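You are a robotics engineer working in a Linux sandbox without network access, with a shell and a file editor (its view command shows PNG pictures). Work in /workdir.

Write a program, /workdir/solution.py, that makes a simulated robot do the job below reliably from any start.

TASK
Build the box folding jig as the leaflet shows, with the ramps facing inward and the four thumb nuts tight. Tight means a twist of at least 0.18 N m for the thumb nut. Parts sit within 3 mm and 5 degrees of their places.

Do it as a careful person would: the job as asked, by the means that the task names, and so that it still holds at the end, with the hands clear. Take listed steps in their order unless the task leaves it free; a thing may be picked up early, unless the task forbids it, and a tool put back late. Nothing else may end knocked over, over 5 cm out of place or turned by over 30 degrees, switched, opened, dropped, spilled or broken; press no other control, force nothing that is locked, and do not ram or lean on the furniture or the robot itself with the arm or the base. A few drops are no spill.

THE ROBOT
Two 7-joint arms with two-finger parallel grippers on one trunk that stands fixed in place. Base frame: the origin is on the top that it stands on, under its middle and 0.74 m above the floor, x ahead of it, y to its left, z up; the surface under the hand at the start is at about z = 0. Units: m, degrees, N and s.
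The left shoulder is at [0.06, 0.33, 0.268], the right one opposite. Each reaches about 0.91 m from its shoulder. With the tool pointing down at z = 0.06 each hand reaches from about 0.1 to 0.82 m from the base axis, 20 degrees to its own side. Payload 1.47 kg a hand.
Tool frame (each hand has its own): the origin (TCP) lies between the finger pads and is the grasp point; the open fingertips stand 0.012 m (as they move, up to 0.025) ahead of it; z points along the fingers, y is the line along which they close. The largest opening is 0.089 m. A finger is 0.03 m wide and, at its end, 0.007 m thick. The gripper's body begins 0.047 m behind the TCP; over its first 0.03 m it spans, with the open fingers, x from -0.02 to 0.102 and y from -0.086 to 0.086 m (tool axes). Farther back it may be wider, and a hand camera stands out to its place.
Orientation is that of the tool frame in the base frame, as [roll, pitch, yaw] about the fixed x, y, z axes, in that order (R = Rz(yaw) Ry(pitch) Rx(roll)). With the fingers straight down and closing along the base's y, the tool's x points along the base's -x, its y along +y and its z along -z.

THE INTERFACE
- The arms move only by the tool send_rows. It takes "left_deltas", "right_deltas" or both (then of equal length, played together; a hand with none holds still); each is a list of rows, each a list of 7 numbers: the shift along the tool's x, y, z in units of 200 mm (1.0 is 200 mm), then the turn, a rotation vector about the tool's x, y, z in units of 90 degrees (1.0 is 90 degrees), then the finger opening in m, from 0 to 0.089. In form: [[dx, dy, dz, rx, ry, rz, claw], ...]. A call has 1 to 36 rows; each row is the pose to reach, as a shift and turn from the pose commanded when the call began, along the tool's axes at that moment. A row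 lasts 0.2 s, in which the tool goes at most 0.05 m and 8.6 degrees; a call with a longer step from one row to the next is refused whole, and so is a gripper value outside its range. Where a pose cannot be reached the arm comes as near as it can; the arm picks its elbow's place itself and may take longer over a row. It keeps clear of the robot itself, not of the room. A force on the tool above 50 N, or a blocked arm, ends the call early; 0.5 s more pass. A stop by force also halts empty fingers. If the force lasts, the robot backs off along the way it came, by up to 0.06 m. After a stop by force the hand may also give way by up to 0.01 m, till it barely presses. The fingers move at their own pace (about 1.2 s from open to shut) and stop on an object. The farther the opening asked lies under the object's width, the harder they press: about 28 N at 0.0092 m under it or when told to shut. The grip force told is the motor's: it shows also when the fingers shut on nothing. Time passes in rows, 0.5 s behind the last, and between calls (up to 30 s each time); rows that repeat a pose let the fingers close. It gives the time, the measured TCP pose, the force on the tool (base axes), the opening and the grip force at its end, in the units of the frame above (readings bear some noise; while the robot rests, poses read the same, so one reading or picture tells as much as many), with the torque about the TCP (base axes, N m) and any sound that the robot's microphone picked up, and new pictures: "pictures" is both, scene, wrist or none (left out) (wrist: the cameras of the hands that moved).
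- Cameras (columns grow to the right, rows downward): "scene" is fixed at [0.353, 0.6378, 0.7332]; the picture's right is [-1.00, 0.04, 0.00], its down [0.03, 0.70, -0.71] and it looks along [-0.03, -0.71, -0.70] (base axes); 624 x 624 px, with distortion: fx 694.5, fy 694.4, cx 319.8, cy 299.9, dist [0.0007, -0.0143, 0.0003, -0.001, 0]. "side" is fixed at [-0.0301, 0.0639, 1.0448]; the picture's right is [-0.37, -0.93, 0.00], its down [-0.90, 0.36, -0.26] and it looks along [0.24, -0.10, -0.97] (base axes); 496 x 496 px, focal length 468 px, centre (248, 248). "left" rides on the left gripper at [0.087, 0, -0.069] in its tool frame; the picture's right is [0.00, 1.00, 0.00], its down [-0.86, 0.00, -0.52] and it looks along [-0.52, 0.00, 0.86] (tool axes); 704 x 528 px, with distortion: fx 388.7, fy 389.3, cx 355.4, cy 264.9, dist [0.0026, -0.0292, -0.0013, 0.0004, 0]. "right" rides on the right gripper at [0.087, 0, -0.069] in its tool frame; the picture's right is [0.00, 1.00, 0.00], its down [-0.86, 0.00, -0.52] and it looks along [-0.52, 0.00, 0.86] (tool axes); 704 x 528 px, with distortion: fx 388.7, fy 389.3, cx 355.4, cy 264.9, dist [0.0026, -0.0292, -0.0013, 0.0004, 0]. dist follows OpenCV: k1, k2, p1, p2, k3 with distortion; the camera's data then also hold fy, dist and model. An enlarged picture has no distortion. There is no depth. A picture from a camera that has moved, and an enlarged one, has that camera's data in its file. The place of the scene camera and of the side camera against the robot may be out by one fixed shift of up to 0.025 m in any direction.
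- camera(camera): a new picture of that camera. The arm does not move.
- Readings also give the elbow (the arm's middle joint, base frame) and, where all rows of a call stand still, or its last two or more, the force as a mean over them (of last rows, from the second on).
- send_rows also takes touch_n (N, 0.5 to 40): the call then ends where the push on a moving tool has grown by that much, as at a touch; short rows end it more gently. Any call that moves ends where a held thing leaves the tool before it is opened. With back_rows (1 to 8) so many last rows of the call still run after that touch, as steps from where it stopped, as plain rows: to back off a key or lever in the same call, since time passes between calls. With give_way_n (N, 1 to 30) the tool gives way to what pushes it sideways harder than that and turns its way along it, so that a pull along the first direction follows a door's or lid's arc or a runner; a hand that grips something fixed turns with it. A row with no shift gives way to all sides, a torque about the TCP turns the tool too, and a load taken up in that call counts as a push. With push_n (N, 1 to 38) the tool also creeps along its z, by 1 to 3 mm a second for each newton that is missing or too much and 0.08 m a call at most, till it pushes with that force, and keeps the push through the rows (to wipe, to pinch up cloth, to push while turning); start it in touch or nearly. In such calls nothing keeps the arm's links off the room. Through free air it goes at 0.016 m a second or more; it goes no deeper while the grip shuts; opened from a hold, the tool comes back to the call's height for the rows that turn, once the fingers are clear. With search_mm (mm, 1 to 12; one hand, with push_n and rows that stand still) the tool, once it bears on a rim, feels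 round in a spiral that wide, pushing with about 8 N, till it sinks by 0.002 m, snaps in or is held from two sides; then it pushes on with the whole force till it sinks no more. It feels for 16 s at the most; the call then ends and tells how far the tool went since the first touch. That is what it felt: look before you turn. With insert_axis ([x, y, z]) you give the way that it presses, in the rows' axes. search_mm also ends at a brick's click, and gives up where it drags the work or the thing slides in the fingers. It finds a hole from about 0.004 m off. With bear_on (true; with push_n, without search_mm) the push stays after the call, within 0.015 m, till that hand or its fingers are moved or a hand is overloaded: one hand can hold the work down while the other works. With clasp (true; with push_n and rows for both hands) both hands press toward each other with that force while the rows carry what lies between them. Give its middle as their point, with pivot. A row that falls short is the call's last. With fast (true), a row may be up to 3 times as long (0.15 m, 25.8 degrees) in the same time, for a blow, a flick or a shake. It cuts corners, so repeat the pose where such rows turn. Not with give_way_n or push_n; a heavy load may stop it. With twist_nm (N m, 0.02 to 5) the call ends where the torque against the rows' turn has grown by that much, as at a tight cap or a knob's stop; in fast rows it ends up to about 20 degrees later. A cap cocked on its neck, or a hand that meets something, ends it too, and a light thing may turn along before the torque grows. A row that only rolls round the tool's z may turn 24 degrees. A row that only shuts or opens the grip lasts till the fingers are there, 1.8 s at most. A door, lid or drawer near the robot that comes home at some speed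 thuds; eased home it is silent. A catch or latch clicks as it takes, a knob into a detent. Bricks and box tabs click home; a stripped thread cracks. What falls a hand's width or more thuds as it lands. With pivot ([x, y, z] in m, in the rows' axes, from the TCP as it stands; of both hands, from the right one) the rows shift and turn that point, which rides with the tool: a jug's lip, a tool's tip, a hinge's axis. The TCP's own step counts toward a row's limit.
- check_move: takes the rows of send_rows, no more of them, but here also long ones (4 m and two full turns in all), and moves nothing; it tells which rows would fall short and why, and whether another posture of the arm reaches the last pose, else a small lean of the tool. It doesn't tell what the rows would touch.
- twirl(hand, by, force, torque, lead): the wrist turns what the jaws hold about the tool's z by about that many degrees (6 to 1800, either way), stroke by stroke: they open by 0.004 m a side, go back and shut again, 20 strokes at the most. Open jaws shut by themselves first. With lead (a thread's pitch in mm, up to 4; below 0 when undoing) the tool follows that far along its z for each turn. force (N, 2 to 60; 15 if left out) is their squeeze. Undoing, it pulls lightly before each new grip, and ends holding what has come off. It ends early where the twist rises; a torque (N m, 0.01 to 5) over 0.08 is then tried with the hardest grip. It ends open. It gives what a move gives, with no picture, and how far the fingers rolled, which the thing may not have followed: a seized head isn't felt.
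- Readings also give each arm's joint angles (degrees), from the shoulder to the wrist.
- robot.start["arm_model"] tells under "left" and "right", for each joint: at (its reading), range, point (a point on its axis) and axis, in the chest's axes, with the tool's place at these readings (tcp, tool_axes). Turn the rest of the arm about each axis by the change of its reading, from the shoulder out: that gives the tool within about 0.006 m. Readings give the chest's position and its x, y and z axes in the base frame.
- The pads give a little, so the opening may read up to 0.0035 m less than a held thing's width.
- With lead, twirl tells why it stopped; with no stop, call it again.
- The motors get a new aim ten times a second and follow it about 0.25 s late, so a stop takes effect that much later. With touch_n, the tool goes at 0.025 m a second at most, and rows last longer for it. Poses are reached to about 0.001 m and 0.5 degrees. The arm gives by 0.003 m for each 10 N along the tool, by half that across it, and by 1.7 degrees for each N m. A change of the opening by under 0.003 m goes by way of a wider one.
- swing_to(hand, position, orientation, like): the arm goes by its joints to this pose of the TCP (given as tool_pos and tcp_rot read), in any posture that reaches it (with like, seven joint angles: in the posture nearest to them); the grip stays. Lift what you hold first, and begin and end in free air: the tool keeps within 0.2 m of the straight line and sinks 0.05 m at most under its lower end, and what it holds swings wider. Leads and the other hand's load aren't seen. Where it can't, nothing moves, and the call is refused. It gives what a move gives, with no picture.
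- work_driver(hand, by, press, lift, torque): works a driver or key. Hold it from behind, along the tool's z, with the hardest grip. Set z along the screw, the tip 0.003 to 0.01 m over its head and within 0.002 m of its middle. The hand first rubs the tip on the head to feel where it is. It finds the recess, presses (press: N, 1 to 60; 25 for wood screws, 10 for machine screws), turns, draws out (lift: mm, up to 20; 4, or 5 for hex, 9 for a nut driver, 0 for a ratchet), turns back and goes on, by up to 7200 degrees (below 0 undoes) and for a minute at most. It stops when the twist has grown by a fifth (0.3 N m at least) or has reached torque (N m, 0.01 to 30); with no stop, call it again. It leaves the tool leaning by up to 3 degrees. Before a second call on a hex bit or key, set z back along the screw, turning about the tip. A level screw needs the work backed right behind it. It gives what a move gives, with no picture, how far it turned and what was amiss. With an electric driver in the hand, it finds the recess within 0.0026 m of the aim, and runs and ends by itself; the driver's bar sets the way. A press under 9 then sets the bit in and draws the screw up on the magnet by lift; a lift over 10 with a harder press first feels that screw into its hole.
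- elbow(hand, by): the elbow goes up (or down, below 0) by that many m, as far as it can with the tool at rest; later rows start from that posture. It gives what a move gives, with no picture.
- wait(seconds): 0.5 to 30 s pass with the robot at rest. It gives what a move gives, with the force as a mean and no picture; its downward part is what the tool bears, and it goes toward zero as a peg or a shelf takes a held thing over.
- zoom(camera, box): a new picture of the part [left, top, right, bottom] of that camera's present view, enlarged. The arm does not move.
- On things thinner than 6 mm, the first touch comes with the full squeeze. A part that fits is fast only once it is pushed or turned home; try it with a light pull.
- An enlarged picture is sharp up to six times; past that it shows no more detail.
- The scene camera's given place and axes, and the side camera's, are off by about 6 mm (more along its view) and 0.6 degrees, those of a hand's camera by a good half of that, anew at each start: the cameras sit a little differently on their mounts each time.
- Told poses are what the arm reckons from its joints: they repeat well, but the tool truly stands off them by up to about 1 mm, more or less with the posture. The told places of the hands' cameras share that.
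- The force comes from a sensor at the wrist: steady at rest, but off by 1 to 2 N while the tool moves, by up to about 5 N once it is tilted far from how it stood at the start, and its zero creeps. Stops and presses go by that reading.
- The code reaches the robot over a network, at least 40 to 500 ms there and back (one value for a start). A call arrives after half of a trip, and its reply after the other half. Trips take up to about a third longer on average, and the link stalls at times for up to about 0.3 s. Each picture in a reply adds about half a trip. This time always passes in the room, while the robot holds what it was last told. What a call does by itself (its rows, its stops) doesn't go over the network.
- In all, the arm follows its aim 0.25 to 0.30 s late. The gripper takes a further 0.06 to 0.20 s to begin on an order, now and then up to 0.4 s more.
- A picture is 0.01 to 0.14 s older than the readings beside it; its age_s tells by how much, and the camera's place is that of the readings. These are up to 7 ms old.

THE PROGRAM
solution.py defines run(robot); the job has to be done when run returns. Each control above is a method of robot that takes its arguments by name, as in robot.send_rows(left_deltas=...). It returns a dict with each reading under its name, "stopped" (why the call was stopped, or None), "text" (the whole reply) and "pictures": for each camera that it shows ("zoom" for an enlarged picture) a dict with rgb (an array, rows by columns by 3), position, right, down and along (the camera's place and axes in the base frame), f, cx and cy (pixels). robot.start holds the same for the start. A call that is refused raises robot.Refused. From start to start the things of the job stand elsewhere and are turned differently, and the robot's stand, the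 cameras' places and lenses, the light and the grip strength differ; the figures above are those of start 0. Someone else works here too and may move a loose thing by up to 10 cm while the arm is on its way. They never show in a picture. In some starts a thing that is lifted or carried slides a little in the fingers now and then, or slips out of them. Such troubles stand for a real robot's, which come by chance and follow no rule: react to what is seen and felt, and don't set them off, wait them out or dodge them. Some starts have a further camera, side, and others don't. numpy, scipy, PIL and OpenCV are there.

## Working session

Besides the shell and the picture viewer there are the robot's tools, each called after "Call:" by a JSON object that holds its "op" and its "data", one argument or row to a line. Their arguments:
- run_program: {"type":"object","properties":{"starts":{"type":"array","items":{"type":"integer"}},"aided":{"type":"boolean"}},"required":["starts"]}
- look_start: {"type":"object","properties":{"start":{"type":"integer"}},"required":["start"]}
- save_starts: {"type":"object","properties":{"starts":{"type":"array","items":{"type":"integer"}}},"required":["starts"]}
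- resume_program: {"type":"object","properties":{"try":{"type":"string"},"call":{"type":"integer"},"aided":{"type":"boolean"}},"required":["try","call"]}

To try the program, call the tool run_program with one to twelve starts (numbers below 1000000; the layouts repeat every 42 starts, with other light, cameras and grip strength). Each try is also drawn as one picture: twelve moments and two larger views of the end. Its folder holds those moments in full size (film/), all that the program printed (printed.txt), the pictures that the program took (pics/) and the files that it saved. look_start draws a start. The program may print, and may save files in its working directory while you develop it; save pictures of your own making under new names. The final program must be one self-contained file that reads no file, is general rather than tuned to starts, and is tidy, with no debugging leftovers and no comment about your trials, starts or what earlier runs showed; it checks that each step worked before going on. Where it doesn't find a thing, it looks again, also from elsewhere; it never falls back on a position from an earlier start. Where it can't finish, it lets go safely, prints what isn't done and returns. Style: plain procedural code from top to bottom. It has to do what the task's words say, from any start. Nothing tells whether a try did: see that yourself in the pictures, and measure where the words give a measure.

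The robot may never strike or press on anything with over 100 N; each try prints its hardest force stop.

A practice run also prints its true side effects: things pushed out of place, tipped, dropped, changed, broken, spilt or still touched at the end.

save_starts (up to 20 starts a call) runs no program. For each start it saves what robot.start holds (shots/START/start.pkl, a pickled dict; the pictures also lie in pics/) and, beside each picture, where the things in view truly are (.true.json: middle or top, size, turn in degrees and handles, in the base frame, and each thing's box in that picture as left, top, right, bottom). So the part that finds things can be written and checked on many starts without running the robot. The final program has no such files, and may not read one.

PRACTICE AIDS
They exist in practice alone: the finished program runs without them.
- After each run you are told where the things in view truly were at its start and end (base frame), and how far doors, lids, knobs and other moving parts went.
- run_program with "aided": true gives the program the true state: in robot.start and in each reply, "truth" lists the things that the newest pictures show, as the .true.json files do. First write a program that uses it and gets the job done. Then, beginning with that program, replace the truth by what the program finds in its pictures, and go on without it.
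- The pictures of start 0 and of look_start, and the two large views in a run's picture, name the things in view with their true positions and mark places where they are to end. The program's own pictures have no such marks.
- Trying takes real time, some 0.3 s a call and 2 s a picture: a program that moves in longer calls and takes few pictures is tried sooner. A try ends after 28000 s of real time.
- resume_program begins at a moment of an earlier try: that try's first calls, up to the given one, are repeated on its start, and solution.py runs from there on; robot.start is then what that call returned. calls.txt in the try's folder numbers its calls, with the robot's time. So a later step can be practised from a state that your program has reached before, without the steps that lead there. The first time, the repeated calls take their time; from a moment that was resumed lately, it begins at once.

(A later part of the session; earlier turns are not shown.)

```bash
cd /workdir && cat src/6_job.py
```

```text
# ---------------------------------------------------------------- looking around

SURVEY = (("left", (500, -30)), ("left", (220, -30)), ("left", (260, 380)), ("left", (500, 330)),
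          ("right", (500, -300)), ("right", (260, -280)), ("right", (480, -600)), ("right", (170, -580)))


def look_at(job, hands, point, distance, **angles):
    """A list with one view of a point of the table, or with none if no hand gets there."""
    hand = go_and_face(job, hands, (point[0], point[1], 0), distance, **angles)
    if hand and not held_by(job, hand):
        set_claw(job, hand, WIDE_OPEN)
    return [take_view(job, hand)] if hand else []


def look_from_two_sides(job, point, distance, turn=0):
    hands = [hand for hand in HANDS if held_by(job, hand)] or HANDS
    views = look_at(job, hands, point, distance, bearings=range(turn, turn + 360, 45))
    if views:
        facing = int(yaw_of(tool_pose(job, views[0].hand)))
        views += look_at(job, hands, point, distance, leans=(25, 12), bearings=range(facing + 90, facing + 271, 30))
    return views


def look_everywhere(job, lean):
    return [view for hand, point in SURVEY for view in look_at(job, [hand], point, 470, leans=(lean, lean + 12))]


def calibration_views(job, hand):
    """Views of the base with the wrist turned three ways."""
    poses = [frame((*job.base[:2, 3], 190), (0, 0, yaw)) @ POINT_DOWN for yaw in range(0, 360, 30)]
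    costs, postures = reach_options(job, hand, poses, poses, obstacles(job))
    views = []
    for wrist in np.array([120, 0, -120]) * (1 if posture_of(job, hand)[6] > 0 else -1):
        best = np.argmin(costs + np.abs(postures[:, 6] - wrist) / 10)
        if costs[best] < 20 and travel(job, hand, postures[best], poses[best]):
            views.append(take_view(job, hand))
        else:
            views += look_at(job, [hand], job.base[:2, 3], 350, leans=(20, 35), bearings=range(wrist, wrist + 120, 20))
    return views


def survey(job):
    """Finds the base, the leaflet, the walls, the boards and the parts, and how the cameras sit.
    Till the room has been seen, the hands keep high and away from the table's rim."""
    job.corner, job.leaflet = [680, 610, 0], [block((200, 900), (-1200, 1200), (0, 280))]
    for hand in HANDS:
        glide(job, hand, raised(job.aim[hand], max(0, 340 - job.aim[hand][2, 3])), 45)
    views = []
    for lean in (8, 22, -8):
        views += look_everywhere(job, lean)
        bases = views and sweep(job, views, "base", range(0, 180, 4))
        leaflets = views and sweep(job, views, "leaflet", range(-45, 46, 3))
        if bases and leaflets:
            break
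    if not bases:
        raise GiveUp("the jig's base was not found")
    job.base = bases[0]
    job.leaflet = [body for pose in leaflets for body in placed(SHAPES["leaflet"].solids, pose)]
    find_walls(job, views)
    views += calibration_views(job, "right") + calibration_views(job, "left")
    job.base, _ = fit(job, views, "base", job.base, LEVEL, reaches=(14, 12, 10, 8, 6, 4, 3, 2, 2, 2),
                      mount_slack=(3, 3, 5, 0.3, 0.3, 0.3))
    job.leaflet = [body for pose in leaflets
                   for body in placed(SHAPES["leaflet"].solids, fit(job, views, "leaflet", pose, LEVEL)[0])]
    job.boards = [body for pose in sweep(job, views, "board", range(0, 180, 3), 2)
                  for body in placed(SHAPES["board"].solids, pose)]
    for kind in ("short fence", "clamp", "long fence", "nut"):
        find_parts(job, views, kind)


def loose_parts(job, kinds):
    return [part for part in job.parts if part.kind in kinds and part.seat is None and not part.hand]


def count_of(job, kind):
    return sum(part.kind == kind for part in job.parts)


def search(job, kind, rounds):
    """Looks for a missing part: where one was last seen, on the jig, then all over the table."""
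    known, job.just_lost = count_of(job, kind), False
    for turn, lean in ((0, 8), (20, 22), (10, -8))[:rounds]:
        for point, distance in ((job.last_seen, 380), (job.base[:3, 3], 440), (None, None)):
            views = look_from_two_sides(job, point, distance, turn) if distance else look_everywhere(job, lean)
            find_parts(job, views, kind)
            if count_of(job, kind) > known:
                return True
    return False


def follow_base(job, views):
    """Corrects the base's pose by these views; False if they do not show it there."""
    screens = [body for part in job.parts for body in placed(SHAPES[part.kind].solids, pose_of(job, part))]
    guess = frame((*job.base[:2, 3], 0), (0, 0, yaw_of(job.base)))
    pose, support = fit(job, views, "base", guess, (2, 2, 0.4, 0.02, 0.02, 0.5), screens + TRUNK, (7, 5, 4, 3, 2, 2))
    if support > 0.4:
        job.base = pose
    return support > 0.4


def find_base_again(job):
    views = look_from_two_sides(job, job.base[:3, 3], 440)
    if views and not follow_base(job, views):
        job.base = (sweep(job, views, "base", yaw_of(job.base) + np.arange(-88, 89, 4)) + [job.base])[0]


def look_again(job, hand, part):
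    """Checks from close by that a loose part lies where it was seen, and refines its pose."""
    view, before = take_view(job, hand), part.pose
    guesses = [before] + lying_poses(job, part.kind, middle_of(part.kind, before))
    pose, quality = locate(job, [view], part, guesses, 20)
    if quality < 0.42:
        forget(job, part)
        find_parts(job, [view], part.kind)
        return False
    if np.linalg.norm(middle_of(part.kind, pose) - middle_of(part.kind, before)) > 4:
        part.views = []
    part.views = [view] + part.views[:2]
    screens = screens_for(job, part.views, middle_of(part.kind, pose), part)
    part.pose = levelled(job, part.kind, fit(job, part.views, part.kind, pose, LOOSE, screens, (2, 2, 2))[0])
    return True


def turned_round(kind, poses):
    """A fence looks much the same with its ramp on the other side, so that is always tried too."""
    return poses + [pose @ spin(180) for pose in poses if "fence" in kind]


def check_hold(job, part):
    """Measures how a part sits in the fingers and returns the view, or None if it is gone."""
    hand, tool = part.hand, tool_pose(job, part.hand)
    if has_slipped(job, hand):
        forget(job, part)
        withdraw(job, hand, distance=max(0, 150 - tool[2, 3]))
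        set_claw(job, hand, part.width)
        return None
    view, pads = take_view(job, hand), tool @ frame((0, 0, 15))
    guesses = [pads @ frame((0, 0, slide), (0, tip, 0)) @ inverse(pads) @ tool @ part.pose
               for tip in sorted(range(-45, 46, 5), key=abs) for slide in (0, -4, 4, 9)]
    pose, part.quality = locate(job, [view], part, turned_round(part.kind, guesses), 12, (3, 0.7, 3, 1, 5, 1.5), tool)
    if part.quality > 0.3:
        part.pose = inverse(tool) @ pose
    return view


def check_seat(job, part, views):
    """Whether a part sits in its place; if it does not, it counts as loose again."""
    seat = job.base @ part.pose
    guesses = turned_round(part.kind, [raised(seat, height) for height in (0, -8, -4, 4, 8, 12)])
    pose, part.quality = locate(job, views, part, guesses, 2, (1, 1, 2, 1.5, 1.5, 2))
    if part.quality > 0.3 and sits_in(job, part.kind, pose, part.seat):
        part.tight = part.tight and pose[2, 3] < seat[2, 3] + THREAD_LENGTH / 2
        return True
    part.pose, part.seat, part.tight, part.views = pose, None, False, views
    if part.quality < 0.45:
        forget(job, part)
    return False


def inspect(job, kinds):
    """Looks at the jig from two sides and tells whether the parts of these kinds sit in their places."""
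    views = look_from_two_sides(job, job.base[:3, 3], 340)
    if not follow_base(job, views):
        find_base_again(job)
    return all([check_seat(job, part, views) for part in job.parts
                if views and part.kind in kinds and part.seat is not None])


# ---------------------------------------------------------------- handling parts

HOVER = {"long fence": 24, "short fence": 24, "clamp": 42, "nut": 18}


def go_to(job, way):
    """Brings a hand to the start of a way, with empty fingers open as wide as the way needs."""
    hand = way.hand
    if not held_by(job, hand):
        set_claw(job, hand, way.opening)
    shift, turn = apart(tool_pose(job, hand), way.entry)
    if shift < 30 and turn < 20 and np.abs(posture_of(job, hand) - way.posture).max() < 35:
        return glide(job, hand, way.entry)
    return travel(job, hand, way.posture, way.entry)


def withdraw(job, hand, direction=(0, 0, 1), distance=LIFT):
    return glide(job, hand, frame(np.multiply(direction, distance)) @ job.aim[hand], 20)


def take_hold(job, part, way):
    """Goes in by touch from the start of a way, closes the fingers and tells whether they hold the part."""
    set_claw(job, way.hand, way.opening)
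    glide(job, way.hand, way.tool, 5, touch_n=6)
    if apart(tool_pose(job, way.hand), way.tool)[0] < 3:
        set_claw(job, way.hand, 0)
        if abs(opening_of(job, way.hand) - way.grip.width) < 6:
            return True
        set_claw(job, way.hand, way.opening)
    job.missed.append(way.tool)
    return False


def pick_up(job, part, way, targets):
    for _ in range(3):
        if not go_to(job, way) or not look_again(job, way.hand, part):
            return
        looked, way = way, best_pick(job, part, targets)
        if way is None:
            return
        if way.hand == looked.hand and apart(way.entry, looked.entry)[0] < 20:
            break
    if not go_to(job, way):
        return
    if take_hold(job, part, way):
        part.hand, part.pose, part.width = way.hand, inverse(way.grip.pose), way.grip.width
    withdraw(job, way.hand, way.up)
    if not part.hand:
        look_again(job, way.hand, part)


def release(job, part, direction=(0, 0, 1)):
    hand = part.hand
    part.pose, part.hand, part.views = pose_of(job, part), None, []
    set_claw(job, hand, max(part.width, opening_of(job, hand)) + 7)
    withdraw(job, hand, direction)


def sink_onto(job, hand, goal):
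    """Lowers a held part by touch; if it stops early, it feels around for the hole."""
    lag = (job.aim[hand] - tool_pose(job, hand))[:2, 3]
    glide(job, hand, frame((*0.7 * lag, -1.5)) @ goal, 3, touch_n=4)
    if tool_pose(job, hand)[2, 3] - goal[2, 3] > 3 and not has_slipped(job, hand):
        send(job, hand, np.zeros((2, 6)), push_n=8, search_mm=3, insert_axis=(-job.aim[hand][2, :3]).tolist())


def fit_in_place(job, part, way, seat):
    """Carries a part over its pins or its stud, lines it up by sight, lowers it and lets go."""
    hand, place = way.hand, inverse(job.base) @ way.pose
    if not go_to(job, way):
        return
    for _ in range(3):
        for height in (HOVER[part.kind], None):
            view = check_hold(job, part)
            if view is None:
                return
            if not follow_base(job, [view]) and height:
                find_base_again(job)
                return
            goal = job.base @ place @ inverse(part.pose)
            if np.greater(apart(goal, way.tool), (6, 8)).any():
                glide(job, hand, way.entry)
                return
            if height:
                glide(job, hand, raised(goal, height), 12)
        sink_onto(job, hand, goal)
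        if not check_hold(job, part):
            return
        offset = middle_of(part.kind, pose_of(job, part)) - middle_of(part.kind, job.base @ place)
        if offset[2] < 3.5 and np.linalg.norm(offset[:2]) < 7:
            release(job, part)
            part.pose, part.seat = place, seat
            views = [take_view(job, hand)]
            follow_base(job, views)
            check_seat(job, part, views)
            return
        withdraw(job, hand, distance=way.entry[2, 3] - job.aim[hand][2, 3])
    job.missed.append(way.tool)
    put_aside(job, part)


def put_aside(job, part, rolls=(0, 90, -90, 180)):
    """Lays a held part down at a free place, where either hand can take it afresh."""
    for roll in rolls:
        for way in ways(job, part.hand, part, free_places(job, part, roll), [present_grip(part)], (10,))[:3]:
            if go_to(job, way):
                if check_hold(job, part):
                    glide(job, way.hand, raised(way.pose @ inverse(part.pose), -2), 4, touch_n=5)
                    release(job, part, way.up)
                return True
    return False


def meetings(job, part):
    """Pairs of ways, the best first, by which both hands can hold a part in the air."""
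    giver, taker, solids = part.hand, OTHER[part.hand], obstacles(job, part)
    held, pairs = present_grip(part), []
    for extra, grip in second_grips(part.kind, held)[:3]:
        level = Rotation.align_vectors([(0, 0, -1)], [held.pose[:3, 2] + grip.pose[:3, 2]])[0].as_rotvec(degrees=True)
        poses = np.array([frame((x, y, z), (0, 0, yaw)) @ frame(turn=level) @ frame(-SHAPES[part.kind].middle)
                          for x, y, z, yaw in product((280, 370), (-60, 60), (170, 260), range(0, 360, 30))])
        gives, takes = poses @ held.pose, poses @ grip.pose
        entries = takes @ frame((0, 0, -LIFT))
        give_costs, give_postures = reach_options(job, giver, gives, gives @ frame((0, 0, -LIFT)), solids, None)
        take_costs, take_postures = reach_options(job, taker, entries, takes, solids, None)
        first, radii = arm_balls(job.arms[giver], give_postures)
        second, _ = arm_balls(job.arms[taker], solve_arm(job.arms[taker], takes, take_postures)[0])
        room = np.minimum(ball_gap(first[:, :HAND], radii[:HAND], second, radii),
                          ball_gap(second[:, :HAND], radii[:HAND], first, radii))
        for k, cost in enumerate(extra + give_costs + take_costs + np.clip(120 - room, 0, None) / 15):
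            if cost < 30 and room[k] > 40:
                pairs.append((cost, SimpleNamespace(hand=giver, entry=gives[k], posture=give_postures[k]),
                              SimpleNamespace(hand=taker, entry=entries[k], posture=take_postures[k], grip=grip,
                                              opening=grip.width + 20)))
    return sorted(pairs, key=lambda pair: pair[0])


def hand_over(job, part):
    """Passes a part that was picked up on its side to the other hand, which takes it upright."""
    for _, give, take in meetings(job, part)[:3]:
        if not (go_to(job, give) and travel(job, take.hand, take.posture, take.entry, clear_other=False)):
            continue
        if not check_hold(job, part):
            return True
        take.tool = min((pose @ take.grip.pose for pose in turned_round(part.kind, [pose_of(job, part)])),
                        key=lambda tool: apart(tool, take.entry)[1])
        entry = take.tool @ frame((0, 0, -LIFT))
        if np.less(apart(entry, take.entry), (25, 15)).all() and glide(job, take.hand, entry):
            if take_hold(job, part, take):
                pose = inverse(tool_pose(job, take.hand)) @ pose_of(job, part)
                release(job, part, -give.entry[:3, 2])
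                part.hand, part.pose, part.width = take.hand, pose, take.grip.width
                park(job, give.hand)
                return True
            glide(job, take.hand, entry)
        park(job, take.hand)
        break
    return False


def deliver(job, part, kind):
    """Takes a held part to a seat, or one step nearer to that."""
    if not check_hold(job, part):
        return
    targets = seat_poses(job, kind) if part.kind == kind and part.quality > 0.3 else []
    options = ways(job, part.hand, part, targets, [present_grip(part)], (7,))
    if options:
        fit_in_place(job, part, options[0], free_seats(job, kind)[options[0].index])
    elif not (put_aside(job, part, (0,)) or hand_over(job, part) or put_aside(job, part)):
        raise GiveUp(f"a {part.kind} could not be set down")


def fetch(job, kind):
    """Picks up a part of a kind, or else a part that lies in the way of one."""
    parts, targets, plans = loose_parts(job, [kind]), seat_poses(job, kind), []
    if not parts or (job.just_lost and count_of(job, kind) < PARTS[kind]):
        if not search(job, kind, 1 if parts else 3) and not parts:
            raise GiveUp(f"a {kind} was not found")
        return
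    for part in sorted(parts, key=lambda part: part.misses - part.quality - 2 * (part.pose[2, 3] > 25)):
        way = best_pick(job, part, targets)
        if way:
            plans.append((way.cost + 10 * part.misses, part, way, targets))
            if way.cost < 15:
                break
    if not plans:
        for other in loose_parts(job, set(PARTS) - {kind}):
            distance = min(apart(other.pose, part.pose)[0] for part in parts)
            way = best_pick(job, other, []) if distance < 150 else None
            if way:
                plans.append((distance, other, way, []))
    if not plans:
        job.blocked += 1
        if job.blocked > 2:
            raise GiveUp(f"no hand can get hold of a {kind}")
        for part in parts:
            forget(job, part)
        return
    _, part, way, targets = min(plans, key=lambda plan: plan[0])
    pick_up(job, part, way, targets)
    part.misses += not part.hand


def turning_ways(job, nut):
    """The ways, cheapest first, to stand over a nut, each with the longest stroke that keeps the hand clear.
    A wrist that is far round turns half a turn back by itself, so it needs room on all sides."""
    solids, yaws, found = obstacles(job, nut), np.arange(0, 360, 15), []
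    tools = job.base @ raised(SEATS["nut"][nut.seat], 22) @ np.array([spin(yaw) @ POINT_DOWN for yaw in yaws])
    for hand in HANDS:
        costs, postures = reach_options(job, hand, raised(tools, LIFT), tools, solids)
        for k in np.flatnonzero(costs < 60):
            low = solve_arm(job.arms[hand], tools[k:k + 1], postures[k:k + 1])[0]
            gaps = arm_gaps(job, hand, low + np.outer(yaws - 180, np.eye(7)[6]), solids, PARK_POSTURE)
            stroke = int(np.abs(yaws - 180)[gaps.min(0) < 4].min(initial=735) - 15)
            if stroke >= (30 if abs(postures[k, 6]) < 90 else 180):
                cost = costs[k] + 300 / stroke + abs(postures[k, 6]) / 60 + apart(tool_pose(job, hand), tools[k])[0] / 100
                found.append(SimpleNamespace(hand=hand, tool=tools[k], entry=raised(tools[k], LIFT),
                                             posture=postures[k], opening=42, stroke=stroke, cost=cost))
    return sorted(found, key=lambda way: way.cost)


def square_up(job, seat, view):
    """Turns a clamp back about its stud if the view shows it askew, and tells whether it had to."""
    clamp = next(part for part in job.parts if part.kind == "clamp" and part.seat == seat)
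    square = pose_of(job, clamp)
    guesses = [square @ spin(angle) for angle in sorted(range(-18, 19, 3), key=abs)]
    pose, quality = locate(job, [view], clamp, guesses, 0, (0.7, 0.7, 0.4, 0.2, 0.2, 6))
    askew = difference(square, pose)[5]
    if abs(askew) < 2.3 or quality < 0.4 or clamp.squarings >= 3:
        return False
    clamp.squarings += 1
    options = [way for hand in HANDS for way in ways(job, hand, clamp, [square @ spin(askew)], GRIPS["clamp"], (10,))]
    for way in sorted(options, key=lambda way: way.cost)[:1]:
        if go_to(job, way):
            if take_hold(job, clamp, way):
                glide(job, way.hand, square @ way.grip.pose)
                set_claw(job, way.hand, way.opening)
            withdraw(job, way.hand)
    return True


def tighten(job, nut):
    """Sees that the clamp under a nut lies square, then runs the nut down its stud till the twist is reached."""
    options = turning_ways(job, nut)
    if not options or job.tightenings >= 12:
        raise GiveUp("a thumb nut could not be tightened")
    way = options[0]
    hand, place = way.hand, inverse(job.base) @ way.tool
    if not go_to(job, way):
        return
    view = take_view(job, hand)
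    if not follow_base(job, [view]):
        find_base_again(job)
        return
    if square_up(job, nut.seat, view):
        return
    job.tightenings += 1
    for _ in range(2880 // way.stroke + 1):
        centred = min((job.base @ place @ spin(yaw) for yaw in (0, 180)), key=lambda tool: apart(tool, job.aim[hand])[1])
        if nut.tight or not glide(job, hand, centred, 5, touch_n=8):
            break
        reply = call(job, "twirl", hand=hand, by=way.stroke, lead=THREAD_PITCH, torque=NUT_TORQUE)
        job.aim[hand] = tool_pose(job, hand)
        nut.tight = "torque asked for" in (reply["stopped"] or "")
    withdraw(job, hand)
    nut.pose = raised(SEATS["nut"][nut.seat], -THREAD_LENGTH * nut.tight)
    views = [take_view(job, hand)]
    follow_base(job, views)
    check_seat(job, nut, views)


# ---------------------------------------------------------------- the job

def complete(job, kind):
    """Does one step of the leaflet: whatever comes next, till a look shows all parts of a kind in place."""
    job.refused, job.missed, job.blocked = [], [], 0
    for _ in range(20 + 15 * PARTS[kind]):
        held = [part for part in job.parts if part.hand]
        slack = [part for part in job.parts if part.kind == kind == "nut" and part.seat is not None and not part.tight]
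        if held:
            deliver(job, held[0], kind)
        elif slack:
            tighten(job, slack[0])
        elif free_seats(job, kind):
            fetch(job, kind)
        elif inspect(job, [kind]):
            return
    raise GiveUp("too many attempts were needed")


def leave(job):
    """Sets down whatever is still held and takes both hands away from the work."""
    for hand in HANDS:
        part = held_by(job, hand)
        if part and not put_aside(job, part):
            park(job, hand)
            glide(job, hand, raised(job.aim[hand], 25 - job.aim[hand][2, 3]), 10, touch_n=4)
            release(job, part)
        park(job, hand)


def begin(robot):
    job = SimpleNamespace(robot=robot, reading=robot.start, calls=0, base=None, parts=[], corner=None, leaflet=[],
                          boards=[], refused=[], missed=[], blocked=0, tightenings=0, last_seen=(320, 0),
                          just_lost=False)
    job.arms = {hand: read_arm(robot.start, hand) for hand in HANDS}
    job.aim = {hand: tool_pose(job, hand) for hand in HANDS}
    job.claw = {hand: WIDE_OPEN for hand in HANDS}
    job.mounts = {hand: np.eye(4) for hand in HANDS}
    job.casts = {hand: [] for hand in HANDS}
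    return job


def run(robot):
    job = begin(robot)
    try:
        survey(job)
        for kind in PARTS:
            complete(job, kind)
        if not inspect(job, PARTS):
            raise GiveUp("the last look showed a part out of place")
        print("The jig is built and its four thumb nuts are tight.")
    except (GiveUp, robot.Refused) as reason:
        missing = [f"{len(free_seats(job, kind))} x {kind}" for kind in PARTS if free_seats(job, kind)]
        print(f"Not finished: {reason}. Not in place: {', '.join(missing) or 'nothing'}. "
              f"Tight thumb nuts: {sum(part.tight for part in job.parts)} of 4.")
    leave(job)
```

```bash
cd /workdir && cat src/3_seeing.py src/4_finding.py
```

```text
# ---------------------------------------------------------------- pictures

def finger_solids(opening, margin=0.0):
    points = finger_points(opening).reshape(2, -1, 3)
    return [solid(np.vstack([finger + margin * np.array(step) for step in product((-1, 1), repeat=3)]))
            for finger in points]


def camera_of(job, view):
    return view.told @ job.mounts[view.hand]


def project(job, view, points):
    """Pixels and depths of points in a view."""
    local = apply(inverse(camera_of(job, view)), points)
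    return local[..., :2] / np.maximum(local[..., 2:], 5) * view.focal + view.centre, local[..., 2]


def sight_lines(job, view, pixels):
    """Rays through pixels, scaled to a depth of 1."""
    flat = (np.asarray(pixels, float) - view.centre) / view.focal
    return np.concatenate([flat, np.ones_like(flat[..., :1])], axis=-1) @ camera_of(job, view)[:3, :3].T


def sample(image, pixels):
    """Values of an image at a table of pixels; zero outside it."""
    return cv2.remap(image, np.clip(pixels, -9, 9999).astype(np.float32), None, cv2.INTER_LINEAR)


def paint(job, view, solids):
    """Mask of the pixels that the solids cover."""
    mask = np.zeros(view.rgb.shape[:2], np.uint8)
    for corners, _ in solids:
        pixels, depths = project(job, view, corners)
        if depths.min() < 10 < depths.max():
            pixels, depths = project(job, view, np.linspace(corners[:, None], corners[None], 30))
        if depths.max() > 10:
            hull = cv2.convexHull((16 * pixels[depths > 10]).round().astype(np.int32))
            cv2.fillConvexPoly(mask, hull, 1, shift=4)
    return mask


def grown(mask, pixels):
    kernel = cv2.getStructuringElement(cv2.MORPH_ELLIPSE, (2 * abs(pixels) + 1,) * 2)
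    return (cv2.dilate if pixels > 0 else cv2.erode)(mask.astype(np.uint8), kernel)


def take_view(job, hand):
    """A picture of a hand's camera without its distortion, and what the robot hides in it."""
    picture = call(job, "camera", camera=hand)["pictures"][hand]
    focal = np.array([picture["f"], picture.get("fy", picture["f"])])
    centre = np.array([picture["cx"], picture["cy"]]) - 0.5
    lens = np.array([(focal[0], 0, centre[0]), (0, focal[1], centre[1]), (0, 0, 1)])
    layers = np.dstack([picture["rgb"], np.ones(picture["rgb"].shape[:2])]).astype(np.float32)
    layers = cv2.undistort(layers, lens, np.array(picture.get("dist", np.zeros(5)), float))
    told = frame(1000 * np.array(picture["position"]))
    told[:3, :3] = Rotation.from_matrix(np.c_[picture["right"], picture["down"], picture["along"]]).as_matrix()
    view = SimpleNamespace(hand=hand, rgb=layers[..., :3].copy(), focal=focal, centre=centre, told=told,
                           clear=(layers[..., 3] > 0.99).astype(np.uint8), load=held_by(job, hand))
    fingers = finger_solids(opening_of(job, hand), 0.3 if view.load else 1.5)
    view.fingers = placed(fingers, tool_pose(job, hand))
    for arm, count in ((hand, WRIST - 1), (OTHER[hand], None)):
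        centres, radii = arm_balls(job.arms[arm], posture_of(job, arm))
        for pixel, depth, radius in zip(*project(job, view, centres[0, :count]), radii):
            if depth > 2 * radius and not view.load:
                cv2.circle(view.clear, pixel.astype(int).tolist(), int(focal[0] * radius / depth), 0, -1)
    levels = np.log(cv2.GaussianBlur(view.rgb, (0, 0), 0.8) + 8)
    view.tones = np.dstack([levels[..., :2] - levels[..., 1:], levels.mean(2)])
    tones = view.tones[::6, ::6].reshape(-1, 3)
    greys = tones[(np.abs(tones - (0.06, 0.1, 4.85)) < (0.11, 0.17, 0.65)).all(1)]
    if len(job.casts[hand]) < 6 and len(greys) > 50:
        job.casts[hand].append(np.median(greys[greys[:, 2] >= np.median(greys[:, 2])], axis=0))
    return view


# Outlines of the colours in the plane of log(red / green) and log(green / blue), with the table at 0.
HUES = {"base": ((0.08, -0.05), (0.27, 0), (0.5, 0.42), (0.36, 0.42), (0.09, 0.1)),
        "long fence": ((0.075, 0.14), (0.15, 0.16), (0.4, 0.45), (0.38, 0.7), (0.2, 1.15), (0.075, 1.15)),
        "short fence": ((0.22, -0.1), (2, -0.1), (2, 0.8), (0.7, 0.8)),
        "clamp": ((0.08, -0.16), (-0.22, -0.07), (-0.34, 0.1), (-2, 0.1), (-2, -2), (0.08, -2)),
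        "nut": ((-0.04, 0.56), (0.08, 0.42), (0.2, 0.45), (0.55, 0.85), (0.55, 3), (-0.04, 3)),
        "board": ((-0.085, -0.07), (-0.085, 0.25), (-0.17, 0.75), (-0.34, 0.75), (-0.3, -0.07)),
        "ground": ((-0.3, -0.1), (0.27, -0.1), (0.5, 0.42), (0.1, 0.5), (0, 0.8), (-0.34, 0.8)),
        "wall": ((-0.05, 0.7), (-0.05, 3), (-0.5, 3), (-0.5, 0.7))}


def colour_map(job, view, colour, screens=()):
    """Near 1 where the view shows that colour, near -1 where it shows another, 0 where it cannot tell."""
    tones = view.tones - np.median(job.casts[view.hand] or [(0.06, 0.1, 5.2)], axis=0).astype(np.float32)
    known = view.clear & (1 - paint(job, view, view.fingers + list(screens)))
    if colour == "leaflet":
        paper = cv2.morphologyEx(tones[..., 2], cv2.MORPH_CLOSE, np.ones((121, 121), np.uint8))
        return np.clip((paper - tones[..., 2] - 0.25) * 8, -1, 1) * known
    chart = np.zeros((400, 400), np.float32)
    cv2.fillPoly(chart, [(100 * np.array(HUES[colour]) + 120).round().astype(np.int32)], 1)
    share = sample(cv2.GaussianBlur(chart, (0, 0), 2), np.clip(100 * tones[..., :2] + 120, 5, 300))
    if colour == "nut":
        glare = view.rgb[..., 1] > 0.9 * np.percentile(view.rgb[::3, ::3, 1], 99.9)
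        share[glare] = np.where(tones[glare, 1] > 0.17, 1, 0.5)
    return (2 * share - 1) * (known & (view.rgb[..., 2] < 240)) * np.clip(3 * (tones[..., 2] + 2.1), 0, 1)


def hidden(eye, points, solids):
    """Which points lie behind or inside the solids, seen from the eye."""
    rays, covered = points - eye, np.zeros(len(points), bool)
    for _, planes in solids:
        height, slope = planes[:, :3] @ eye + planes[:, 3] + 0.15, rays @ planes[:, :3].T
        crossing = -height / np.where(np.abs(slope) < 1e-9, 1e-9, slope)
        covered |= np.where(slope < 0, crossing, 0).max(1, initial=0) < np.where(slope < 0, 1, crossing).min(1, initial=1)
    return covered


def visible_edges(job, view, kind, pose, screens):
    """Points and directions of a shape's edges that a view shows, in the shape's own frame."""
    model, eye = SHAPES[kind], camera_of(job, view)[:3, 3]
    own_eye, edges = apply(inverse(pose), eye), [model.edges]
    for x, y, radius, foot, top in model.posts:
        bearing = np.arctan2(own_eye[1] - y, own_eye[0] - x)
        opening = np.arccos(min(1, radius / np.hypot(own_eye[0] - x, own_eye[1] - y)))
        for angle in (bearing - opening, bearing + opening):
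            rim = (x + radius * np.cos(angle), y + radius * np.sin(angle))
            edges.append(edge((*rim, foot), (*rim, top), step=1))
    edges = np.vstack(edges)
    edges = edges[np.abs((unit(edges[:, :3] - own_eye) * edges[:, 3:]).sum(1)) < 0.97]
    points = apply(pose, edges[:, :3])
    pixels, depths = project(job, view, points)
    around = pixels[:, None] + 4 * np.array(CORNERS)
    shown = (depths > 30) & sample(view.clear, around).all(1)
    return edges[shown][~hidden(eye, points[shown], placed(model.solids, pose) + view.fingers + screens)]


def measure_edges(job, view, edges, pose, reach):
    """For each edge point: pixels to the nearest clear edge in the picture, its strength, and the
    direction in space in which a shift moves the point across the edge (in pixels for each mm)."""
    camera, points = camera_of(job, view), apply(pose, edges[:, :3])
    pixels, depths = project(job, view, points)
    along = unit(project(job, view, points + edges[:, 3:] @ pose[:3, :3].T)[0] - pixels)
    across = along[:, ::-1] * [1, -1]
    offsets = np.arange(-reach - 1.25, reach + 1.3, 0.5)
    line = pixels[:, None] + offsets[:, None] * across[:, None]
    profile = sum(sample(view.rgb, line + side * along[:, None]) for side in (-1.2, 0, 1.2)) / 3
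    change = profile[:, 3:] - profile[:, :-3]
    slope = np.linalg.norm(2 * change - change.mean(2, keepdims=True), axis=2)
    slope /= profile.mean((1, 2))[:, None] + 60
    before, here, after = slope[:, :-2], slope[:, 1:-1], slope[:, 2:]
    places = offsets[1:-4] + 0.75 + 0.25 * (after - before) / np.maximum(2 * here - before - after, 1e-6)
    strength = np.where((here > before) & (here >= after), here ** 2 / (here ** 2 + 0.1 ** 2), 0)
    best = np.arange(len(edges)), (strength / (1 + (places / reach) ** 2)).argmax(1)
    normals = np.c_[across * view.focal, -(across * (pixels - view.centre)).sum(1)] / depths[:, None]
    return np.clip(places[best], -reach, reach), strength[best], normals @ camera[:3, :3].T


def levers_about(pose, points, normals):
    """How edge points move across their edges with a shift and turn in the axes of a pose."""
    normals = normals @ pose[:3, :3]
    return np.c_[normals, np.radians(np.cross(apply(inverse(pose), points), normals))]


def fit(job, views, kind, guess, slack, screens=(), reaches=(5, 4, 3, 2, 2), axes=np.eye(4), mount_slack=1e-6):
    """Moves a shape, within the slack along the axes, till its edges lie on those in the views.
    Returns the pose and the share of its edges that were found. Can fit the cameras' mounts too."""
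    model, pose, support = SHAPES[kind], guess, 0.0
    middle = frame(model.middle)
    middle[:3, :3] = guess[:3, :3].T @ axes[:3, :3]
    stiffness = 1 / np.r_[slack, np.resize(mount_slack, 12)] ** 2
    for reach in reaches:
        pull = np.r_[difference(pose @ middle, guess @ middle), np.zeros(12)] * stiffness
        matrix, found = np.diag(stiffness), [np.zeros(5)]
        for view in views:
            edges = visible_edges(job, view, kind, pose, list(screens))
            if len(edges):
                misses, strength, normals = measure_edges(job, view, edges, pose, reach)
                points, levers = apply(pose, edges[:, :3]), np.zeros((len(edges), 3, 6))
                levers[:, 0] = levers_about(pose @ middle, points, normals)
                levers[:, 1 + HANDS.index(view.hand)] = -levers_about(camera_of(job, view), points, normals)
                levers = levers.reshape(-1, 18)
                scatter = 0.3 * reach + model.roughness * np.linalg.norm(normals, axis=1)
                agreement = strength / (1 + (misses / (1.5 * scatter)) ** 2) ** 2
                weighted = levers.T * agreement * strength / (3 * scatter ** 2)
                matrix, pull = matrix + weighted @ levers, pull + weighted @ misses
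                found.append(agreement)
        steps = [frame(*step) for step in np.linalg.solve(matrix, pull).reshape(3, 2, 3)]
        pose, support = pose @ middle @ steps[0] @ inverse(middle), np.concatenate(found).mean()
        for hand, step in zip(HANDS, steps[1:]):
            job.mounts[hand] = job.mounts[hand] @ step
    return pose, support


# ---------------------------------------------------------------- finding things

CELL = 6.0
TABLE = np.dstack(np.meshgrid(np.arange(-90, 930, CELL), np.arange(-1050, 900, CELL), indexing="ij"))
LEVEL = (20, 20, 0.05, 0.01, 0.01, 5)
LOOSE = (4, 4, 4, 9, 9, 9)


def table_map(job, views, maps, height):
    """What the views' colour maps say about each cell of a level plane."""
    seen = np.array([sample(image, project(job, view, np.dstack([TABLE, np.full(TABLE.shape[:2], height)]))[0])
                     for view, image in zip(views, maps)])
    return seen.sum(0) / (np.abs(seen).sum(0) + 0.2)


def marks_of(kind):
    """Points of a large thing, and whether its own colour is expected there."""
    if kind == "leaflet":
        points = np.array(list(product(range(15, 305, 14), range(-203, 204, 14), [0])), float)
        drawings = np.array(DRAWINGS)
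        inked = (np.linalg.norm((points[:, None, :2] - drawings[:, :2]) / drawings[:, 2:], axis=2) < 1).any(1)
        return apply(SHEET, points), inked
    size = SHAPES[kind].solids[0][0].max(0)
    points = np.array(list(product(*[np.arange(-half - 10, half + 11, 20) for half in size[:2]], size[2:])))
    on_paper = (np.abs(points[:, :2]) < (81, 61)).all(1) & (kind == "base")
    return points, (np.abs(points) <= size).all(1) & ~on_paper


def sweep(job, views, kind, yaws, count=1):
    """Poses of the base, the boards or the leaflet, tried at every place and turn on the table."""
    points, coloured = marks_of(kind)
    weights = np.where(coloured, 0.5 / coloured.sum(), -0.5 / (~coloured).sum()).astype(np.float32)
    maps = [colour_map(job, view, kind) for view in views]
    layers = {height: np.pad(table_map(job, views, maps, height), 50) for height in set(points[:, 2])}
    rows, columns = TABLE.shape[:2]
    scores = np.zeros((len(yaws), rows, columns), np.float32)
    for score, yaw in zip(scores, yaws):
        cells = (apply(spin(yaw), points)[:, :2] / CELL).round().astype(int) + 50
        for (row, column), height, weight in zip(cells, points[:, 2], weights):
            score += weight * layers[height][row:row + rows, column:column + columns]
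    poses = []
    for _ in range(count):
        turn, row, column = np.unravel_index(scores.argmax(), scores.shape)
        if scores.max() > 0.33:
            guess = frame((*TABLE[row, column], 0), (0, 0, yaws[turn]))
            poses.append(fit(job, views, kind, guess, LEVEL, reaches=(9, 7, 5, 4, 3, 2))[0])
            scores[:, np.linalg.norm(TABLE - TABLE[row, column], axis=2) < 170] = 0
    return poses


def find_walls(job, views):
    """The walls ahead and to the left begin where their green meets the table."""
    green = table_map(job, views, [colour_map(job, view, "wall") for view in views], 0)
    for axis, stretch in ((0, np.abs(TABLE[..., 1]) < 600), (1, np.abs(TABLE[..., 0] - 350) < 300)):
        beyond = np.cumsum(((green + 0.3 * np.abs(green)) * stretch).sum(1 - axis)[::-1])
        if beyond.max() > 60:
            job.corner[axis] = TABLE[-1, -1, axis] - CELL * beyond.argmax() - 8


def resting(kind, roll):
    """A part rolled about its x, lying on the plane z = 0 with its middle over the origin."""
    pose = frame(turn=(roll, 0, 0))
    return frame(-np.r_[middle_of(kind, pose)[:2], apply(pose, SHAPES[kind].corners)[:, 2].min()]) @ pose


def middle_of(kind, pose):
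    return apply(pose, SHAPES[kind].middle)


def slabs(job):
    return job.boards + placed(SHAPES["base"].solids[:1], raised(job.base, 1.3))


def ground_at(job, points):
    """Height of the table, a board or the base under points."""
    heights = [corners[:, 2].max() * ((np.asarray(points)[..., :2] @ planes[:, :2].T + planes[:, 2:] @ (4, 1)).max(-1) < 0)
               for corners, planes in slabs(job)]
    return np.max(heights, axis=0)


def lying_poses(job, kind, point):
    """The ways in which a part may lie flat at a point."""
    rolls = {"clamp": (0, -90), "nut": (0, 90)}.get(kind, (0, 90, -90, 180))
    place = frame((point[0], point[1], ground_at(job, point)))
    return [place @ spin(yaw) @ resting(kind, roll) for roll in rolls
            for yaw in range(0, max(1, 2 * roll) if kind == "nut" else 360, 10)]


def tipped_poses(job, kind, pose):
    """A part that lies across the rim of a board or of the base may have tipped over it."""
    points, poses = apply(pose, SHAPES[kind].edges[:, :3]), []
    for corners, planes in slabs(job):
        sides, top = planes[np.abs(planes[:, 2]) < 0.5], corners[:, 2].max()
        outside = points @ sides[:, :3].T + sides[:, 3]
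        if outside.max(1).min() < 2 and outside.max() > top:
            *outward, offset = sides[outside.max(0).argmax()]
            rim = frame(np.multiply(outward, -offset) + (0, 0, top))
            level = raised(pose, top - points[:, 2].min())
            poses.append(level)
            for back in (0, 3, 6) if kind == "nut" else (2,):
                angle = np.degrees(np.arcsin(top / max(outside.max() - back, 1.35 * top)))
                tip = frame(turn=angle * np.cross((0, 0, 1), outward))
                poses.append(rim @ tip @ inverse(rim) @ frame(np.multiply(outward, -back)) @ level)
    return poses


def levelled(job, kind, pose):
    """A part that seems to lie almost flat on even ground does lie flat."""
    axis = np.abs(pose[2, :3]).argmax()
    lean = np.degrees(np.cross(pose[:3, axis] * np.sign(pose[2, axis]), (0, 0, 1)))
    middle = middle_of(kind, pose)
    flat = frame(middle, lean) @ frame(-middle) @ pose
    points = apply(flat, SHAPES[kind].edges[:, :3])
    sunk = ground_at(job, points).max() - points[:, 2].min()
    sway = np.abs(points - apply(pose, SHAPES[kind].edges[:, :3])).max()
    return raised(flat, sunk) if abs(sunk) < 2 and sway < 2 else pose


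def on_level(job, view, pixel, height):
    eye, ray = camera_of(job, view)[:3, 3], sight_lines(job, view, pixel)
    return eye + ray * (height - eye[2]) / min(ray[2], -0.05)


def slide_to_colour(job, view, image, kind, pose, leeway):
    """Shifts a part sideways, by up to the leeway, to where it covers most of its colour."""
    shadow = paint(job, view, placed(SHAPES[kind].solids, pose))
    if not shadow.any():
        return -np.inf, pose
    middle = middle_of(kind, pose)
    pixel, depth = project(job, view, middle)
    reach = int(leeway * view.focal[0] / max(depth, 80))
    left, top, width, height = cv2.boundingRect(shadow)
    shadow = np.pad(shadow[top:top + height, left:left + width], 3)
    window = cv2.warpAffine(image, np.array([(1.0, 0, reach + 3 - left), (0, 1, reach + 3 - top)]),
                            (width + 2 * reach + 6, height + 2 * reach + 6), flags=cv2.INTER_NEAREST)
    scores = cv2.matchTemplate(window, (1.3 * shadow - 0.3 * grown(shadow, 3)).astype(np.float32), cv2.TM_CCORR)
    _, score, _, spot = cv2.minMaxLoc(scores)
    shift = on_level(job, view, pixel + spot - reach, middle[2]) - on_level(job, view, pixel, middle[2])
    return score, frame(shift) @ pose


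def colour_shares(job, views, maps, kind, pose):
    """Means of the colour maps inside a part's outline and just around it."""
    inside, around = [], []
    for view, image in zip(views, maps):
        shadow = paint(job, view, placed(SHAPES[kind].solids, pose))
        inside.append(image[grown(shadow, -1) > 0])
        around.append(image[grown(shadow, 6) > grown(shadow, 2)])
    return [values.sum() / (np.abs(values).sum() + 40) for values in map(np.concatenate, (inside, around))]


def in_sight(job, view, point):
    pixel, depth = project(job, view, point)
    return (depth > 40 and sample(view.clear, pixel[None, None]).all()
            and not hidden(camera_of(job, view)[:3, 3], point[None], view.fingers + job.leaflet + TRUNK)[0])


def screens_for(job, views, point, without=None):
    """The known things that may stand between the views and what lies near a point."""
    lines = np.array([np.linspace(camera_of(job, view)[:3, 3], point, 20) for view in views]).reshape(1, -1, 3)
    return [body for body in obstacles(job, without)
            if body[0][:, 2].max() > BOARD_TOP + 1 and gap_to([body], lines, 80)[0] < 0]


def lookalikes(job, part):
    """The things that show a part's colour without being that part."""
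    return job.leaflet + [body for other in job.parts if other.kind == part.kind and other is not part
                          for body in placed(SHAPES[other.kind].solids, pose_of(job, other))]


def locate(job, views, part, guesses, leeway, slack=LOOSE, axes=np.eye(4)):
    """The pose near one of the guesses that fits the views best, and from 0 to 1 how well."""
    kind = part.kind
    screens = screens_for(job, views, middle_of(kind, guesses[0]), part)
    maps = [colour_map(job, view, kind, [] if part.hand else lookalikes(job, part)) for view in views]
    slid = sorted((slide_to_colour(job, views[0], maps[0], kind, guess, leeway) for guess in guesses),
                  key=lambda result: -result[0])
    starts, results, spacing = [], [], 4 if part.hand else 22
    for score, start in slid:
        if len(starts) < 7 and score >= 0.6 * slid[0][0] and all(apart(start, other)[1] > spacing for other in starts):
            starts.append(start)
    if not part.hand and part.seat is None:
        starts += [slide_to_colour(job, views[0], maps[0], kind, tipped, 8)[1]
                   for start in starts[:5] for tipped in tipped_poses(job, kind, start)]
    for start in guesses[:1] + starts:
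        pose, support = fit(job, views, kind, start, slack, screens, (12, 9, 7) * bool(part.hand) + (5, 4, 3, 2, 2), axes)
        inside, around = colour_shares(job, views, maps, kind, pose)
        surprise = 0.02 * bool(results) + 0.05 * (tilt_of(pose) > 150)
        results.append((pose, 0.6 * support + 0.3 * inside - 0.1 * around - surprise))
    return max(results, key=lambda result: result[1])


def coloured_spots(job, view, kind):
    """Places where a view shows a patch of a part's colour, of about its size, that nothing known explains."""
    known = [body for part in job.parts for body in placed(SHAPES[part.kind].solids, pose_of(job, part))]
    unexplained = (colour_map(job, view, kind) > 0.2) & (grown(paint(job, view, known + job.leaflet), 3) == 0)
    _, _, stats, centres = cv2.connectedComponentsWithStats(grown(grown(unexplained, -2), 2))
    spots, size = [], np.ptp(SHAPES[kind].corners, axis=0)
    for pixels, centre in zip(stats[1:, 4], centres[1:]):
        spot = on_level(job, view, centre, size[2] / 2 + 5)
        spot = on_level(job, view, centre, size[2] / 2 + ground_at(job, spot))
        share = pixels * (project(job, view, spot)[1] / view.focal[0]) ** 2 / (size[0] * size[1])
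        if 0.25 < share < 5 and (TABLE[0, 0] < spot[:2]).all() and (spot[:2] < TABLE[-1, -1]).all():
            spots.append((min(share, 1) - np.linalg.norm(centre - view.centre) / 600, spot, view))
    return spots


def free_seats(job, kind):
    taken = [part.seat for part in job.parts if part.kind == kind]
    return [seat for seat in range(PARTS[kind]) if seat not in taken]


def seat_poses(job, kind):
    return [job.base @ SEATS[kind][seat] for seat in free_seats(job, kind)]


def sits_in(job, kind, pose, seat):
    """Whether a pose is that of a seat; a nut may have any turn and be anywhere on its thread."""
    step = difference(job.base @ SEATS[kind][seat], pose)
    if kind == "nut":
        return np.linalg.norm(step[:2]) < 9 and -THREAD_LENGTH - 9 < step[2] < 4.5 and tilt_of(pose) < 15
    return np.linalg.norm(step[:3]) < 3 and np.linalg.norm(step[3:]) < 4.5


def forget(job, part):
    job.last_seen, job.just_lost = middle_of(part.kind, pose_of(job, part)), True
    job.parts = [other for other in job.parts if other is not part]


def overlap(job, first, second):
    """Whether two parts claim the same space."""
    points = apply(pose_of(job, first), (SHAPES[first.kind].edges[:, :3] + SHAPES[first.kind].middle) / 2)
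    return gap_to(placed(SHAPES[second.kind].solids, pose_of(job, second)), points[None])[0] < -2


def find_parts(job, views, kind):
    """Adds the parts of a kind that the views show and that are not known yet."""
    tried = []
    for _ in range(3 * PARTS[kind] + 4):
        spots = [entry for view in views for entry in coloured_spots(job, view, kind)
                 if sum(np.linalg.norm(entry[1] - spot) < 25 and 1 + (seen is view) for spot, seen in tried) < 2]
        if not spots:
            break
        _, spot, view = max(spots, key=lambda entry: entry[0])
        tried.append((spot, view))
        part = SimpleNamespace(kind=kind, hand=None, seat=None, tight=False, misses=0, squarings=0)
        part.views = [view] + [other for other in views if other is not view and in_sight(job, other, spot)][:3]
        seats = [seat for seat in seat_poses(job, kind) if np.linalg.norm(middle_of(kind, seat) - spot) < 60]
        pose, part.quality = locate(job, part.views, part, seats + lying_poses(job, kind, spot), 35)
        part.seat = next((seat for seat in free_seats(job, kind) if sits_in(job, kind, pose, seat)), None)
        part.pose = levelled(job, kind, pose) if part.seat is None else SEATS[kind][part.seat]
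        ground = [colour_map(job, seen, "ground", screens_for(job, [seen], spot)) for seen in part.views]
        rivals = [other for other in job.parts if overlap(job, part, other)]
        plausible = ground_at(job, spot) > DECK or colour_shares(job, part.views, ground, kind, pose)[1] > 0.5
        if (part.quality > 0.42 and plausible
                and all(other.seat is None and other.quality < part.quality for other in rivals)):
            job.parts = [other for other in job.parts if all(other is not rival for rival in rivals)] + [part]
```

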